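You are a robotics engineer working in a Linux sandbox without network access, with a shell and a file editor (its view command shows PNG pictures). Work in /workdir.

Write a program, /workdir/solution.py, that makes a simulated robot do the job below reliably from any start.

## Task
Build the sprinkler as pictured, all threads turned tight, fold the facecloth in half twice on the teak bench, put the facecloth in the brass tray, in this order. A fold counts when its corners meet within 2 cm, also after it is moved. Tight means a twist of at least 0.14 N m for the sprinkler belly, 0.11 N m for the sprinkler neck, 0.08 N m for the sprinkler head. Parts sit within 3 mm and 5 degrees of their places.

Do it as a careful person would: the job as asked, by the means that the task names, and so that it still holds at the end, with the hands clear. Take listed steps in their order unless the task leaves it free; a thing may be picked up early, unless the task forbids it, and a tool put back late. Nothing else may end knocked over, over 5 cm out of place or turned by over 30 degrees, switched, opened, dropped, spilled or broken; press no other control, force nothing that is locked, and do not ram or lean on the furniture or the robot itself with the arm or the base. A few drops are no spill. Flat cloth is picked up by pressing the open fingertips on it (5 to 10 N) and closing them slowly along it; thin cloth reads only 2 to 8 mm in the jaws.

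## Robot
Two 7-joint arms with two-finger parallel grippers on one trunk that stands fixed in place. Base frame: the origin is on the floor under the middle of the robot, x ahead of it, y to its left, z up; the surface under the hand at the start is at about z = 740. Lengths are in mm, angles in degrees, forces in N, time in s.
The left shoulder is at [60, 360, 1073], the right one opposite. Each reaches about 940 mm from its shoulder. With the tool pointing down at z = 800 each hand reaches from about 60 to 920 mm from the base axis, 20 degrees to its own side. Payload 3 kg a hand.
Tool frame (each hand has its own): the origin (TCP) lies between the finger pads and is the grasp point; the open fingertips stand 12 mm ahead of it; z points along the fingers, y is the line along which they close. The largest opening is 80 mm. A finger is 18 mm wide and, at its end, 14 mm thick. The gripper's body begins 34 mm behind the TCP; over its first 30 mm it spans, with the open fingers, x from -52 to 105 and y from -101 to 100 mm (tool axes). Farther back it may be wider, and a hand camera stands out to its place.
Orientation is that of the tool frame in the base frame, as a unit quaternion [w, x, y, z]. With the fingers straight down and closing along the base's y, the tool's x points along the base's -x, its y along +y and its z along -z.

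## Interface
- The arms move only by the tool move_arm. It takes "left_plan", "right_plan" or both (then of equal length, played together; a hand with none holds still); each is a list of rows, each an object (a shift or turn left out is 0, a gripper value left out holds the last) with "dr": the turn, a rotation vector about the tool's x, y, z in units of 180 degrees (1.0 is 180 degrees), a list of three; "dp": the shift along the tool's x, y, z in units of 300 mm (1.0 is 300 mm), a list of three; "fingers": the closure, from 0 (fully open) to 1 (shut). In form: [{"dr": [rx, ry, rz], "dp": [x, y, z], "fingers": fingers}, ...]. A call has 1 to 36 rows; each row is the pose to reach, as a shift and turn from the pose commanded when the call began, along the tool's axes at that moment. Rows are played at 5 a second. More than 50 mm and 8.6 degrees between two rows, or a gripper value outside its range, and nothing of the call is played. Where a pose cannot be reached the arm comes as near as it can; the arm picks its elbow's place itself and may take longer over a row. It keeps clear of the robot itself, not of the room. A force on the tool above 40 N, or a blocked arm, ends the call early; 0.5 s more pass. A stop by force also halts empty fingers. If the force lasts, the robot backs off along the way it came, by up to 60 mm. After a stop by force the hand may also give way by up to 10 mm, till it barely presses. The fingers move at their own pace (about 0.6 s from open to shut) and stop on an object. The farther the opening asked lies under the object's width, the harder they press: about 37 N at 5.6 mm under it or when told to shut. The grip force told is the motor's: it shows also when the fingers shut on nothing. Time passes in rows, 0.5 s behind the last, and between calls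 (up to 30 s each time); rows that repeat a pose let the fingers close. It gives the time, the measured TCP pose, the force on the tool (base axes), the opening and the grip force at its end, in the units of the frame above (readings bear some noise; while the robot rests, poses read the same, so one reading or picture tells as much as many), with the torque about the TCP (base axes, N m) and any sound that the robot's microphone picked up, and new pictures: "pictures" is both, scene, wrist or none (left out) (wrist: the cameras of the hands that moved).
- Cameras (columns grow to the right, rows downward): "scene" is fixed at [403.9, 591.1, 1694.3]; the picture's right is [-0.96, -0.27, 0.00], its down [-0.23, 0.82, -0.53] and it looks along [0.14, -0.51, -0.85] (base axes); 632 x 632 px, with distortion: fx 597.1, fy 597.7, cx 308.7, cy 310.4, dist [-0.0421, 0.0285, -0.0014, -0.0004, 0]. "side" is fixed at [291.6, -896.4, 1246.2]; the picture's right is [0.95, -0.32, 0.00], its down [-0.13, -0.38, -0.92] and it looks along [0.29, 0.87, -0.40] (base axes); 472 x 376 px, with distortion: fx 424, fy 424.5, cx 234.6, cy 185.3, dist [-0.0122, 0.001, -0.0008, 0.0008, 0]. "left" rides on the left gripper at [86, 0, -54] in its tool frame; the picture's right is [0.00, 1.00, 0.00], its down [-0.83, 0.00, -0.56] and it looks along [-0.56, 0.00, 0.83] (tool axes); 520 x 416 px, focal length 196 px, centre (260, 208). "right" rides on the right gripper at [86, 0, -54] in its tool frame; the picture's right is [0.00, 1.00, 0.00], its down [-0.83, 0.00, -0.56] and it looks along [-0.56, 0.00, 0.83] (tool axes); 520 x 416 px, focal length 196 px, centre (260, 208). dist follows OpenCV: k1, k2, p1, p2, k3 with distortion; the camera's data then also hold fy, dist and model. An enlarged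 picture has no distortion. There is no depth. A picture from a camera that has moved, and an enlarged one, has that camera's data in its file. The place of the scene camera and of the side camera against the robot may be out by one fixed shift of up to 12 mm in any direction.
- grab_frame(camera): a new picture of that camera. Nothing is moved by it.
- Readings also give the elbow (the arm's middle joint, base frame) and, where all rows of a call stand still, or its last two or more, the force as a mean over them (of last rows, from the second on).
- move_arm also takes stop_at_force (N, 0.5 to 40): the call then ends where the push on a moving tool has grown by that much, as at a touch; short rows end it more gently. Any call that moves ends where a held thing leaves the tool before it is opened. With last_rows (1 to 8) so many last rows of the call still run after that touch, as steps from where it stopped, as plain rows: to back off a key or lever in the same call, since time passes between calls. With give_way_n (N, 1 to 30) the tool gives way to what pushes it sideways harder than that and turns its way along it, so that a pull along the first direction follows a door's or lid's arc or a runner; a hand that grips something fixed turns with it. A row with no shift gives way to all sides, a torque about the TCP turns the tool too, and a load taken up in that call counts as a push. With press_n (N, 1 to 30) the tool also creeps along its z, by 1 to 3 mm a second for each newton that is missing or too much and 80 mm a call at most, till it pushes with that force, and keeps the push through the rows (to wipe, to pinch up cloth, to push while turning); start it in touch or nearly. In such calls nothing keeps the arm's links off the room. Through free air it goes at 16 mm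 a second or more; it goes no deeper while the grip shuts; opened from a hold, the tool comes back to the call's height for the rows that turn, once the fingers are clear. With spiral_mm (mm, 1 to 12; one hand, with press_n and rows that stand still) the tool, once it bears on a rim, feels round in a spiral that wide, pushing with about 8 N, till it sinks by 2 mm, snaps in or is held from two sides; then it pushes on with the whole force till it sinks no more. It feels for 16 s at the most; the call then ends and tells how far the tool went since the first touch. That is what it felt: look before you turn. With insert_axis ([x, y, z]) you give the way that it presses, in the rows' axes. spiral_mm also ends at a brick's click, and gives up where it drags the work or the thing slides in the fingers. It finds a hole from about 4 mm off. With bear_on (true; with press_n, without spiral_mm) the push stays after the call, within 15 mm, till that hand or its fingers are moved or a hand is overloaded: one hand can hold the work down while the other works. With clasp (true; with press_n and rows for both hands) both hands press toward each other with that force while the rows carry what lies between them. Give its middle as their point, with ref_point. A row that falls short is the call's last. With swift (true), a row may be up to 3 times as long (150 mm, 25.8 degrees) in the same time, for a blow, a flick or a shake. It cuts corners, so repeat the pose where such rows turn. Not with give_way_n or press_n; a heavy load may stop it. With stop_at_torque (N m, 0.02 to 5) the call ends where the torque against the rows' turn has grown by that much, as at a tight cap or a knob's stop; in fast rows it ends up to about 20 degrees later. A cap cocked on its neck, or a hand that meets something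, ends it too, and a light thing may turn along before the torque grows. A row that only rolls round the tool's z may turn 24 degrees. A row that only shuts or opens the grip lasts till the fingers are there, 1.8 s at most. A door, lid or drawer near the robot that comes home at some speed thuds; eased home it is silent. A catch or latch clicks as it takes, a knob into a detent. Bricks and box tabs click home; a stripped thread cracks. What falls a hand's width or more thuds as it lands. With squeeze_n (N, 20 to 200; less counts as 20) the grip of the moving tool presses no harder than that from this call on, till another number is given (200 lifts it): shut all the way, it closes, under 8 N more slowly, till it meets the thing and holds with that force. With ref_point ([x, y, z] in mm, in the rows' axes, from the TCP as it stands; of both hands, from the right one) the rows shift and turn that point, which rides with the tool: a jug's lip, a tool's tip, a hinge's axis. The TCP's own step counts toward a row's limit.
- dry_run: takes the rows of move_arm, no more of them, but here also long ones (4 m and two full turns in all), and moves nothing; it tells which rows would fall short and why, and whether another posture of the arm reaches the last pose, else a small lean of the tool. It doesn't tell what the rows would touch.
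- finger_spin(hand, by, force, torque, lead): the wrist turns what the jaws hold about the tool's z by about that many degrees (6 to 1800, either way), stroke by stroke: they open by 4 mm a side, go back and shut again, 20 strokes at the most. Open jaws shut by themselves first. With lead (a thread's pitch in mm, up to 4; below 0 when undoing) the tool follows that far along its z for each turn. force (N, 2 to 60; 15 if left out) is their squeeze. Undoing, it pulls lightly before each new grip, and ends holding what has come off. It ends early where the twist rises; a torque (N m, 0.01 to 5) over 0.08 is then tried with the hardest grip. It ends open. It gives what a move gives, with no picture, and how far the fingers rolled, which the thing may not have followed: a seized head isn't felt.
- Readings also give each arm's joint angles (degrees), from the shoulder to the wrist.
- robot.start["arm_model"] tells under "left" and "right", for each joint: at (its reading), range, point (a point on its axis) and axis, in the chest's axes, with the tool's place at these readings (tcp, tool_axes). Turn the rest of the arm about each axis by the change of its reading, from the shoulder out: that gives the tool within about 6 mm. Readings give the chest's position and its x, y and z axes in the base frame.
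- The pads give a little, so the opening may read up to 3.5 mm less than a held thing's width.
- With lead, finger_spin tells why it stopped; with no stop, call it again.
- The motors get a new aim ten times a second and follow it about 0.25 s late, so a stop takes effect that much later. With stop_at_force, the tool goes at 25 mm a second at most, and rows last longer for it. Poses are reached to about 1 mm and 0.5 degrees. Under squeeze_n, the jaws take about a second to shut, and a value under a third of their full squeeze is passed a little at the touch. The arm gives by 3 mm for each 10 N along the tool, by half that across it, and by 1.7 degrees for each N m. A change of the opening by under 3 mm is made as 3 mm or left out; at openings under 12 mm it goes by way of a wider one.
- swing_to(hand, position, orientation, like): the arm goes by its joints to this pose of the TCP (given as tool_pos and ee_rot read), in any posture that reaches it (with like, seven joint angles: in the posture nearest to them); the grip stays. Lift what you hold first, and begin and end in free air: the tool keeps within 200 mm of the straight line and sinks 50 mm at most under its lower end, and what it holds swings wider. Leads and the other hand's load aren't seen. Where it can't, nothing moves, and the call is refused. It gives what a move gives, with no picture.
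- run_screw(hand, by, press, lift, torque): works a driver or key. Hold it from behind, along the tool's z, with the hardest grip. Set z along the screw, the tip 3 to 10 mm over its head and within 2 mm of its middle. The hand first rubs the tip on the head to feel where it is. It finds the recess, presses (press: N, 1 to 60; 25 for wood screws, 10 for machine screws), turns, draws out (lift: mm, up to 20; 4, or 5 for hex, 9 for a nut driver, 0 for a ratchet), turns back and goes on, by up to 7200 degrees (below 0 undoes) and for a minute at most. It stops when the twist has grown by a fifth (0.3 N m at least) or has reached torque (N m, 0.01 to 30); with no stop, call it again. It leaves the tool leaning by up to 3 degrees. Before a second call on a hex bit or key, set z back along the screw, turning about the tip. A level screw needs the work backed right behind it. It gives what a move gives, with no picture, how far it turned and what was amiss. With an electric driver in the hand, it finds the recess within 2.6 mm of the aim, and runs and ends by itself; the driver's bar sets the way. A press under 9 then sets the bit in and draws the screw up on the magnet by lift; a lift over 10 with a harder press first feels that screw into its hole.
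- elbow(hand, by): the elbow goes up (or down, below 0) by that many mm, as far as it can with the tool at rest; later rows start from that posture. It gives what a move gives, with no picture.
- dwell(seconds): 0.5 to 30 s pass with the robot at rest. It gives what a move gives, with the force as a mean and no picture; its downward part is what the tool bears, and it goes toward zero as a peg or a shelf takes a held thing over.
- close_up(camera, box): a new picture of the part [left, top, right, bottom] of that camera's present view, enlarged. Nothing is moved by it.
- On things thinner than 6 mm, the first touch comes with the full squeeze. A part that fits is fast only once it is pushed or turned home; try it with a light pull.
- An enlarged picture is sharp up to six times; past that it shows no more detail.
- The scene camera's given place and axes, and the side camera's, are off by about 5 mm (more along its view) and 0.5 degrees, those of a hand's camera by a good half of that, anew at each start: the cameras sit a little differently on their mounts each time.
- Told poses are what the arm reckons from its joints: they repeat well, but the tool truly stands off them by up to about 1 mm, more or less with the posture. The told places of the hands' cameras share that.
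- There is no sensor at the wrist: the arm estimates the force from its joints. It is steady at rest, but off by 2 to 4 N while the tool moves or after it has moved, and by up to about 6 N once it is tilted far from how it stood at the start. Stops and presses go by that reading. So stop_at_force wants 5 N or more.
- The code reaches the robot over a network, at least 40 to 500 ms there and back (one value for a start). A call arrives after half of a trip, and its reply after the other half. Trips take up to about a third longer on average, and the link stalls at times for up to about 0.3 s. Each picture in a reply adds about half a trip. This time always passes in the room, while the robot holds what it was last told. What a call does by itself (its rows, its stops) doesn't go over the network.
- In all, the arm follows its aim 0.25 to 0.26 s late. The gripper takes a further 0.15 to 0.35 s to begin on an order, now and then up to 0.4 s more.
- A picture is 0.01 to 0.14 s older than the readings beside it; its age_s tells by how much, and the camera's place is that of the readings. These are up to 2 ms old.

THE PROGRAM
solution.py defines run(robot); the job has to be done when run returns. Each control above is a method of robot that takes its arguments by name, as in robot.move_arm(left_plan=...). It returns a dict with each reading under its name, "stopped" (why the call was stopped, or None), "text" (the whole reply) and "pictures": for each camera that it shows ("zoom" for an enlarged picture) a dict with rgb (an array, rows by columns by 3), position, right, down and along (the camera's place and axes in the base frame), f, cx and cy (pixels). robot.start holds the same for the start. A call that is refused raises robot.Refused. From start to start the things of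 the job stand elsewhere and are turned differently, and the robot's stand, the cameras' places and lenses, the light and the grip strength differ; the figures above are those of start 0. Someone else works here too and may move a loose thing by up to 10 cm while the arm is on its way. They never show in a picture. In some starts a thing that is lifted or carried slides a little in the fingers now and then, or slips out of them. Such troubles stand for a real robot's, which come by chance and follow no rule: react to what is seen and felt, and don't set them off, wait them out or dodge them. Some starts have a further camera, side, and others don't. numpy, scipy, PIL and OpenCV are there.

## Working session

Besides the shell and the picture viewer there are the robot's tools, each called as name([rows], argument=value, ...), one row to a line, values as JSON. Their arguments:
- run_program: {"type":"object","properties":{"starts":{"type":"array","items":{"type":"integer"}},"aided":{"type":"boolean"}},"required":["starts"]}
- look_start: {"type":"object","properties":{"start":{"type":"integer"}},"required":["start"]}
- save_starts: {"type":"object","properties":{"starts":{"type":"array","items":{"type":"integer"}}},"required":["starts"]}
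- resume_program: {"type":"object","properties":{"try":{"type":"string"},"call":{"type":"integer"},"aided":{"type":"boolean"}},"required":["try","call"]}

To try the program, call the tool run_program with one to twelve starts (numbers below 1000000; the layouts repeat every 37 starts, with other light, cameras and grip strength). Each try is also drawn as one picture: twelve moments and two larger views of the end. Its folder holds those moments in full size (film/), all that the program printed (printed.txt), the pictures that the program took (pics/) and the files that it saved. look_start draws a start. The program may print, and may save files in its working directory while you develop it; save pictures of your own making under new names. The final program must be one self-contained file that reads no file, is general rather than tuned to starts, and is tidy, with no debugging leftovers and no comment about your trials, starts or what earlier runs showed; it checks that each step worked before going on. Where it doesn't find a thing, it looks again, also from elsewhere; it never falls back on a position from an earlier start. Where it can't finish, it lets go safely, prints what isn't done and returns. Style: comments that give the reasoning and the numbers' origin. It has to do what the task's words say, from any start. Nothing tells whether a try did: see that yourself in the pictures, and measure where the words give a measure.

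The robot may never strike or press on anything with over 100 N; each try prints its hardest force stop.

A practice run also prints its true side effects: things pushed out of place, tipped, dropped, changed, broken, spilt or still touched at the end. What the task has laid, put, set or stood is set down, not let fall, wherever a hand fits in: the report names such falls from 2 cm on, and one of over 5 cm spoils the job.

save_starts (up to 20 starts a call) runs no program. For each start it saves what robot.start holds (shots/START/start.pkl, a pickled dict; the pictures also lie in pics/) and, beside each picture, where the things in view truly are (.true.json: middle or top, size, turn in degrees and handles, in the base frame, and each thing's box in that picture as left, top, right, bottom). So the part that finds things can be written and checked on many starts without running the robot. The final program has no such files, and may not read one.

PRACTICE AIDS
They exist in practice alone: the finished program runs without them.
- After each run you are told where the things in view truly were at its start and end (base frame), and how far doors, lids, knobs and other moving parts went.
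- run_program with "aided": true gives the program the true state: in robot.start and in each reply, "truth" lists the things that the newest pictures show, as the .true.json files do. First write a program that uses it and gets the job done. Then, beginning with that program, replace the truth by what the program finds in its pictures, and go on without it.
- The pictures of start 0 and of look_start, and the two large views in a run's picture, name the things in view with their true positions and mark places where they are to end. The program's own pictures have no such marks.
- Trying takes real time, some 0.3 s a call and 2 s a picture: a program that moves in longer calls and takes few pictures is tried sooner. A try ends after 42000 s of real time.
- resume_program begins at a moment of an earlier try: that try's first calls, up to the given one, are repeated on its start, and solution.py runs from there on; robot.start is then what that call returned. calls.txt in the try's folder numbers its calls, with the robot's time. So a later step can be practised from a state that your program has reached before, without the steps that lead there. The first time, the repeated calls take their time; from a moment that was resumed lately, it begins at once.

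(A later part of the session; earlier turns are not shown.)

```bash
cd /workdir && cat mk.sh && wc -l src/*.py dev.py ef.py e2*.py
```

```text
#!/bin/bash
# mk.sh part1.py part2.py ... -> solution.py
cat "$@" > /workdir/solution.py
    88 src/00_head.py
    64 src/08_chain.py
   147 src/10_arms.py
   116 src/20_view.py
   190 src/30_shapes.py
    79 src/35_fit.py
   154 src/40_bench.py
   109 src/45_search.py
   135 src/50_room.py
   135 src/55_scout.py
   165 src/60_plan.py
   259 src/65_build.py
   105 src/70_cloth.py
   526 src/75_fold.py
    32 src/90_run.py
    66 dev.py
    30 ef.py
    13 e2.py
     5 e20.py
     9 e21.py
     8 e22.py
     8 e23.py
     9 e24.py
    14 e25.py
  2466 total
```

```bash
cd /workdir && cat src/00_head.py src/08_chain.py src/10_arms.py src/20_view.py
```

```text
"""Builds the sprinkler, folds the facecloth twice and lays it in the brass tray.

Lengths are in mm, angles in degrees, forces in N, all in the robot's base frame.
"""
import contextlib
import copy
import itertools
from collections import namedtuple

import cv2
import numpy as np
from scipy import ndimage, optimize, spatial
from scipy.spatial.transform import Rotation

BENCH = 740.0  # height of the bench top, as the task gives it
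UP = np.array([0.0, 0.0, 1.0])


class Mishap(Exception):
    """A step did not turn out as planned; the caller looks again and has another go."""


def check(condition, otherwise):
    if not condition:
        raise Mishap(otherwise)


# ---------------------------------------------------------------- geometry
# A pose is [x, y, z, yaw, pitch, roll]. With all angles 0 the fingers point down, close along
# the base's y, and the hand's camera is on the robot's side. Yaw is the hand's heading; it is
# never wrapped, so that it also tells how far the wrist is wound. A positive pitch leans the
# hand's body toward its heading and raises the camera.
FINGERS_DOWN = np.diag([-1.0, 1.0, -1.0])


def pose_at(point, yaw=0.0, pitch=0.0, roll=0.0):
    return np.array([*point, yaw, pitch, roll], float)


def axes_of(pose):
    """The tool's x, y and z as columns; also for an array of poses."""
    return Rotation.from_euler('ZYX', pose[..., 3:], degrees=True).as_matrix() @ FINGERS_DOWN


def shifted(pose, shift):
    return pose + np.r_[shift, 0.0, 0.0, 0.0]


def backed(pose, distance):
    """The pose drawn back along its own fingers."""
    return shifted(pose, -distance * axes_of(pose)[:, 2])


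def at_height(thing, z):
    """A point or a pose, brought to another height."""
    return np.r_[thing[:2], z, thing[3:]]


def norm(v):
    return np.linalg.norm(v, axis=-1)


def unit(v):
    return v / np.maximum(norm(v), 1e-9)[..., None]


def heading(degrees):
    angle = np.radians(degrees)
    return np.stack([np.cos(angle), np.sin(angle), 0 * angle], -1)


def bearing(v):
    return np.degrees(np.arctan2(v[1], v[0]))


def wrap(degrees):
    return (degrees + 180) % 360 - 180


def steps_through(ways, stride=40.0, turn=8.0):
    """Cuts the legs between waypoints into even steps. Each waypoint has one pose a hand."""
    steps = []
    for a, b in zip(ways, ways[1:]):
        d = np.atleast_2d(b - a)
        count = int(np.ceil(max(norm(d[:, :3]).max() / stride,
                                (norm(d[:, 3:5]) + np.abs(d[:, 5])).max() / turn, 1)))
        steps += [a + (b - a) * k / count for k in range(1, count + 1)]
    return np.array(steps)


# ---------------------------------------------------------------- the arms' joints and links
# Balls that fill the links, measured from pictures: the joint that they count from (0 is the
# shoulder's), two (joint's axis, distance) steps from it, and the radius. The forearm bows out
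# to one side of the wrist.
LINK_BALLS = [
    (2, (2, 50), (3, 0), 62), (3, (3, 55), (4, 0), 58), (3, (3, -55), (4, 0), 58),  # elbow
    (4, (4, 310), (5, 0), 60), (4, (4, 230), (5, 0), 60), (4, (4, 160), (5, -50), 50),  # forearm
    (4, (4, 85), (5, -85), 42), (4, (4, 0), (5, -82), 54), (4, (4, 0), (5, -30), 54),
    (4, (4, 0), (5, 8), 52), (6, (6, 140), (5, 0), 52), (6, (6, 90), (5, 0), 50),  # wrist
    (6, (6, 35), (5, 0), 52)]


class Chain:
    """One arm's kinematics, from the model that the robot tells. Angles are in degrees."""

    def __init__(self, start, hand):
        model = start['arm_model'][hand]
        chest, turn = np.array(start['chest position']), np.array(start['chest axes'])
        self.mirror = 1 if hand == 'left' else -1  # the right arm is the left one's mirror image
        self.told = np.array(model['at'], float)
        self.low, self.high = np.array(model['range'], float).T
        self.points = chest + np.array([*model['point'], model['tcp']]) @ turn
        self.axes = unit(np.array(model['axis']) @ turn)
        self.tool = (np.array(model['tool_axes']) @ turn).T

    def forward(self, joints):
        """A point on each joint's axis and, last, the TCP; the joints' axes; the tool's axes."""
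        turns = Rotation.from_rotvec(self.axes * (joints - self.told)[:, None], degrees=True).as_matrix()
        points, axes, turn = self.points.copy(), self.axes.copy(), np.eye(3)
        for k in range(7):
            axes[k] = turn @ self.axes[k]
            turn = turn @ turns[k]
            points[k + 1] = points[k] + turn @ (self.points[k + 1] - self.points[k])
        return points, axes, turn @ self.tool

    def track(self, joints, poses):
        """The joints at each of these near poses, or None if one is out of reach.

        The robot, too, turns its joints as little as it can, which sets where the elbow goes.
        """
        postures = []
        low, high = np.minimum(self.low + 3, joints - 1), np.maximum(self.high - 3, joints + 1)
        for pose, wanted in zip(poses, axes_of(poses)):
            for _ in range(6):
                points, axes, tool = self.forward(joints)
                miss = np.r_[(pose[:3] - points[7]) / 300, np.cross(tool.T, wanted.T).sum(0) / 2]
                if norm(miss) < 0.005:
                    break
                slopes = np.c_[np.cross(axes, points[7] - points[:7]) / 300, axes]
                step = slopes @ np.linalg.solve(slopes.T @ slopes + 1e-4 * np.eye(6), miss)
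                joints = joints + np.degrees(step)
            if norm(miss) > 0.005 or (joints < low).any() or (joints > high).any():
                return None
            postures.append(joints)
        return postures

    def balls(self, joints):
        """The links as balls: their centres and radii."""
        points, axes, _ = self.forward(joints)
        centres = [points[joint] + self.mirror * (axes[first] * far + axes[second] * aside)
                   for joint, (first, far), (second, aside), _ in LINK_BALLS]
        return np.array(centres), np.array([ball[3] for ball in LINK_BALLS])


# ---------------------------------------------------------------- the arms
HANDS = ('left', 'right')
WIDE_OPEN = 80.0
GIVE = 0.3  # mm that the arm gives along the tool for each newton, as the task gives it


def closure(opening):
    return float(np.clip(1 - opening / WIDE_OPEN, 0, 1))


class Arms:
    """Moves the hands by poses in the base frame and keeps the newest readings."""

    def __init__(self, robot):
        self.robot = robot
        self.reply = robot.start
        self.yaw_near = dict.fromkeys(HANDS, 0.0)
        self.chain = {hand: Chain(robot.start, hand) for hand in HANDS}

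    def pose(self, hand):
        w, x, y, z = self.reply[hand + '_ee_rot']
        turn = Rotation.from_quat([x, y, z, w]) * Rotation.from_matrix(FINGERS_DOWN)
        yaw, pitch, roll = turn.as_euler('ZYX', degrees=True)
        yaw = self.yaw_near[hand] + wrap(yaw - self.yaw_near[hand])
        return pose_at(self.reply[hand + '_tool_pos'], yaw, pitch, roll)

    def joints(self, hand):
        return np.array(self.reply[hand + '_joint angles'], float)

    def width(self, hand):
        return self.reply[hand + '_grip_width']

    def push(self, hand):
        """How hard the tool presses along its fingers."""
        return -axes_of(self.pose(hand))[:, 2] @ self.reply[hand + '_contact_force']

    def rows(self, hand, poses, opening=None):
        """Poses as rows of move_arm, which count from the present pose along the tool's axes."""
        now = self.pose(hand)
        axes = axes_of(now)
        shifts = (poses[:, :3] - now[:3]) @ axes / 300
        turns = Rotation.from_matrix(axes.T @ axes_of(poses)).as_rotvec() / np.pi
        for before, turn in zip(turns, turns[1:]):
            if norm(turn - before) > 1:  # past half a turn a rotation vector flips over
                turn -= 2 * unit(turn)
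        grip = {} if opening is None else {'fingers': closure(opening)}
        return [{'dp': p.tolist(), 'dr': r.tolist(), **grip} for p, r in zip(shifts, turns)]

    def ask(self, control, **arguments):
        """Calls one of the robot's controls. A refusal has moved nothing, and counts as a mishap."""
        try:
            return getattr(self.robot, control)(**arguments)
        except self.robot.Refused as refusal:
            raise Mishap(f'{control} was refused ({refusal})') from None

    def play(self, plans, **options):
        """One call of move_arm. Returns whether it ran to its end."""
        self.reply = self.ask('move_arm', **{hand + '_plan': rows for hand, rows in plans.items()}, **options)
        return not self.reply['stopped']

    def glide(self, ways, opening=None, stride=40.0, turn=8.0, **options):
        """Takes one hand or both through their waypoints. Returns whether they got there."""
        hands = list(ways)
        points = np.array([[self.pose(hand), *ways[hand]] for hand in hands]).swapaxes(0, 1)
        steps = steps_through(points, stride, turn)
        for first in range(0, len(steps), 36):
            part = steps[first:first + 36]
            plans = {hand: self.rows(hand, part[:, k], opening) for k, hand in enumerate(hands)}
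            self.yaw_near.update({hand: part[len(part) // 2, k, 3] for k, hand in enumerate(hands)})
            if not self.play(plans, **options):
                return False
            # A row out of reach ends the call without a stop being told.
            miss = np.array([self.pose(hand) for hand in hands]) - part[-1]
            if norm(miss[:, :3]).max() > 12 or np.abs(miss[:, 4]).max() > 4:
                return False
        return True

    def move_all(self, ways, **options):
        if not self.glide(ways, **options):
            raise Mishap(self.reply['stopped'] or 'a pose was out of reach')

    def move(self, hand, *ways, **options):
        self.move_all({hand: ways}, **options)

    def rise(self, hand, z):
        """Lifts a hand straight up, unless it is that high already."""
        if self.pose(hand)[2] < z:
            self.move(hand, at_height(self.pose(hand), z))

    def settle(self, hand, pose):
        """Moves, then makes up for what the arm fell short by."""
        self.move(hand, pose)
        if norm((self.pose(hand) - pose)[:3]) > 0.3:
            self.move(hand, pose)

    def feel(self, hand, *ways, stride=5.0):
        """Moves slowly and stops at a touch. Returns whether something was touched."""
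        # The force reads up to 4 N off in motion, so 6 N is the lightest sure touch.
        return not self.glide({hand: ways}, stride=stride, stop_at_force=6)

    def grip(self, hands, opening, **options):
        self.play({hand: [{'fingers': closure(opening)}] * 3 for hand in hands}, **options)

    def open_slowly(self, hands, opening, step):
        openings = np.r_[np.arange(max(map(self.width, hands)) + step, opening, step), opening, opening]
        self.play({hand: [{'fingers': closure(each)} for each in openings] for hand in hands})

    def advance(self, hand, distance):
        """Shifts the tool along its fingers, or back for a distance below 0."""
        count = int(abs(distance) // 30) + 1
        return self.play({hand: [{'dp': [0, 0, distance * k / count / 300]}
                                 for k in range(1, count + 1)]})

    def roll(self, hand, angle, pace=22.0, **options):
        """Turns a hand that points down about its fingers; above 0 is clockwise from above."""
        count = int(np.ceil(abs(angle) / pace))
        self.yaw_near[hand] = self.pose(hand)[3] - angle / 2
        return self.play({hand: [{'dr': [0, 0, angle * k / count / 180]}
                                 for k in range(1, count + 1)]}, **options)

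    def ease(self, hand):
        """Takes back the push that a pressing call leaves on."""
        self.advance(hand, -GIVE * max(self.push(hand) - 1, 0))

    def raise_elbow(self, hand):
        """Move by move the elbow drifts to one side; this brings it back over the arm."""
        points = self.chain[hand].forward(self.joints(hand))[0]
        if abs((points[3] - points[0]) @ unit(np.cross(points[4] - points[0], UP))) > 60:
            self.reply = self.ask('elbow', hand=hand, by=100)

    def swing(self, hand, like):
        """Takes the posture that is nearest to these joint angles; the hand stays where it is."""
        self.reply = self.ask('swing_to', hand=hand, position=self.reply[hand + '_tool_pos'],
                              orientation=self.reply[hand + '_ee_rot'], like=list(like))

    def unwind(self, hand):
        """Takes the posture that the arm had at the start."""
        self.raise_elbow(hand)
        self.swing(hand, self.chain[hand].told.tolist())

    def reaches(self, hand, *ways):
        """Whether the arm could follow these waypoints from its present posture."""
        steps = steps_through([self.pose(hand), *ways], stride=400, turn=45)
        reply = self.ask('dry_run', **{hand + '_plan': self.rows(hand, steps[:36])})
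        return 'short' not in reply['text']


# ---------------------------------------------------------------- pictures
# The hands' cameras as the task gives them: place and axes in the tool frame, size and lens.
CAMERA_PLACE = np.array([86.0, 0.0, -54.0])
CAMERA_AXES = np.array([[0, 1, 0], [-0.8267, 0, -0.5626], [-0.5626, 0, 0.8267]]).T
CAMERA_SIZE = np.array([520.0, 416.0])
CAMERA_F = 196.0


def hand_blocks(opening):
    """The hand as boxes in the tool frame, each by its lowest and its highest corner.

    Finger tips and body are the task's figures; the rest was measured from pictures.
    """
    blocks = [((-33, -101, -100), (33, 101, -34)),  # body
              ((-52, -45, -100), (98, 45, -45)), ((0, -45, -100), (105, 45, -57)),  # the camera
              ((-86, -24, -158), (0, 24, -105))]  # the handle on the wrist
    for side in (-1, 1):
        for wide, thick, back, front in ((9, 14, -12, 12), (11, 27, -34, -10)):
            y = sorted((side * opening / 2, side * (opening / 2 + thick)))
            blocks.append(((-wide, y[0], back), (wide, y[1], front)))
    return np.array(blocks, float)


def sample(image, pixels):
    """The image at fractional pixels, given in an array of any shape."""
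    flat = pixels.reshape(-1, 2).astype(np.float32)
    rows = -(-len(flat) // 4096)  # cv2.remap takes no side over 32767
    grid = np.resize(flat, (rows, min(len(flat), 4096), 2))
    values = cv2.remap(image, grid, None, cv2.INTER_LINEAR, borderMode=cv2.BORDER_REPLICATE)
    depth = image.shape[2:]
    return values.reshape(-1, *depth)[:len(flat)].reshape(pixels.shape[:-1] + depth)


class View:
    """A picture of a hand's camera with its geometry. Pixel centres lie on whole numbers."""

    def __init__(self, picture, mount, opening):
        self.rgb = picture['rgb']
        self.told_place = np.array(picture['position'], float)
        self.told_axes = np.array([picture['right'], picture['down'], picture['along']], float).T
        self.f = picture['f']
        self.centre = np.array([picture['cx'], picture['cy']]) - 0.5
        self.remount(mount)
        smooth = cv2.GaussianBlur(self.rgb.astype(np.float32), (0, 0), 0.9)
        # Brightness counts less than hue for edges: polished metal is full of highlights.
        self.lab = cv2.cvtColor(smooth / 255, cv2.COLOR_RGB2Lab) * np.float32([0.7, 1, 1])
        # Ratios of the channels do not change with the light's strength; 8 tames dark grain.
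        red, green, blue = np.log(smooth + 8).transpose(2, 0, 1)
        self.hue = np.dstack([red - green, blue - green])
        self.light = green
        self.free = self.past_the_hand(opening)

    def past_the_hand(self, opening):
        """1 where the picture shows the room and 0 where the hand's own fingers or body are."""
        free = np.ones(self.rgb.shape[:2], np.uint8)
        blocks = hand_blocks(opening) + np.array([-2.5, 2.5])[:, None]
        for block in np.delete(blocks, [1, 2, 3], axis=0):
            local = (np.array(list(itertools.product(*block.T))) - CAMERA_PLACE) @ CAMERA_AXES
            pixels = self.centre + self.f * local[:, :2] / np.maximum(local[:, 2:], 5.0)
            cv2.fillConvexPoly(free, cv2.convexHull(pixels.astype(np.int32)), 0)
        free[[0, -1]] = free[:, [0, -1]] = 0
        return free

    def remount(self, mount):
        """Corrects the told pose by a shift (mm) and a turn (radians) in the camera's axes."""
        self.place = self.told_place + self.told_axes @ mount[:3]
        self.axes = self.told_axes @ Rotation.from_rotvec(mount[3:]).as_matrix()

    def project(self, points):
        local = (points - self.place) @ self.axes
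        return self.centre + self.f * local[..., :2] / np.maximum(local[..., 2:], 1.0)

    def rays(self, pixels):
        flat = (pixels - self.centre) / self.f
        return unit(flat @ self.axes[:, :2].T + self.axes[:, 2])

    def on_level(self, pixels, z):
        rays = self.rays(pixels)
        return self.place + rays * (z - self.place[2]) / np.minimum(rays[..., 2:], -1e-3)

    def shows(self, pixels):
        return sample(self.free, pixels) > 0

    def scale(self, point):
        """Pixels to the mm at that point."""
        return self.f / ((point - self.place) @ self.axes[:, 2])


class Eyes:
    """Takes pictures with the hands' cameras."""

    def __init__(self, arms):
        self.arms = arms
        self.mount = {hand: np.zeros(6) for hand in HANDS}

    def whole(self, hand):
        picture = self.arms.robot.grab_frame(camera=hand)['pictures'][hand]
        return View(picture, self.mount[hand], self.arms.width(hand))

    def closer(self, hand, points, tiles=1):
        """An enlarged picture that holds these points, put together from tiles by tiles."""
        pose = self.arms.pose(hand)
        local = ((points - pose[:3]) @ axes_of(pose) - CAMERA_PLACE) @ CAMERA_AXES
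        pixels = CAMERA_SIZE / 2 + CAMERA_F * local[:, :2] / np.maximum(local[:, 2:], 1.0)
        # Past six times a picture shows no more. Sizes of 10 by 8 keep the tiles on whole pixels.
        share = np.clip((np.ptp(pixels, axis=0) / CAMERA_SIZE).max(), 1 / 6, 1)
        tile = np.array([10, 8]) * min(np.ceil(share * 52 / tiles), 52 // tiles)
        corner = (pixels.min(0) + pixels.max(0) - tile * tiles) / 2
        corner = np.clip(corner, 0, CAMERA_SIZE - tile * tiles).round()
        pictures = [[self.arms.robot.close_up(
            camera=hand, box=[*map(float, corner + tile * (i, j)), *map(float, corner + tile * (i + 1, j + 1))]
        )['pictures']['zoom'] for i in range(tiles)] for j in range(tiles)]
        rgb = np.vstack([np.hstack([picture['rgb'] for picture in row]) for row in pictures])
        return View({**pictures[0][0], 'rgb': rgb}, self.mount[hand], self.arms.width(hand))
```

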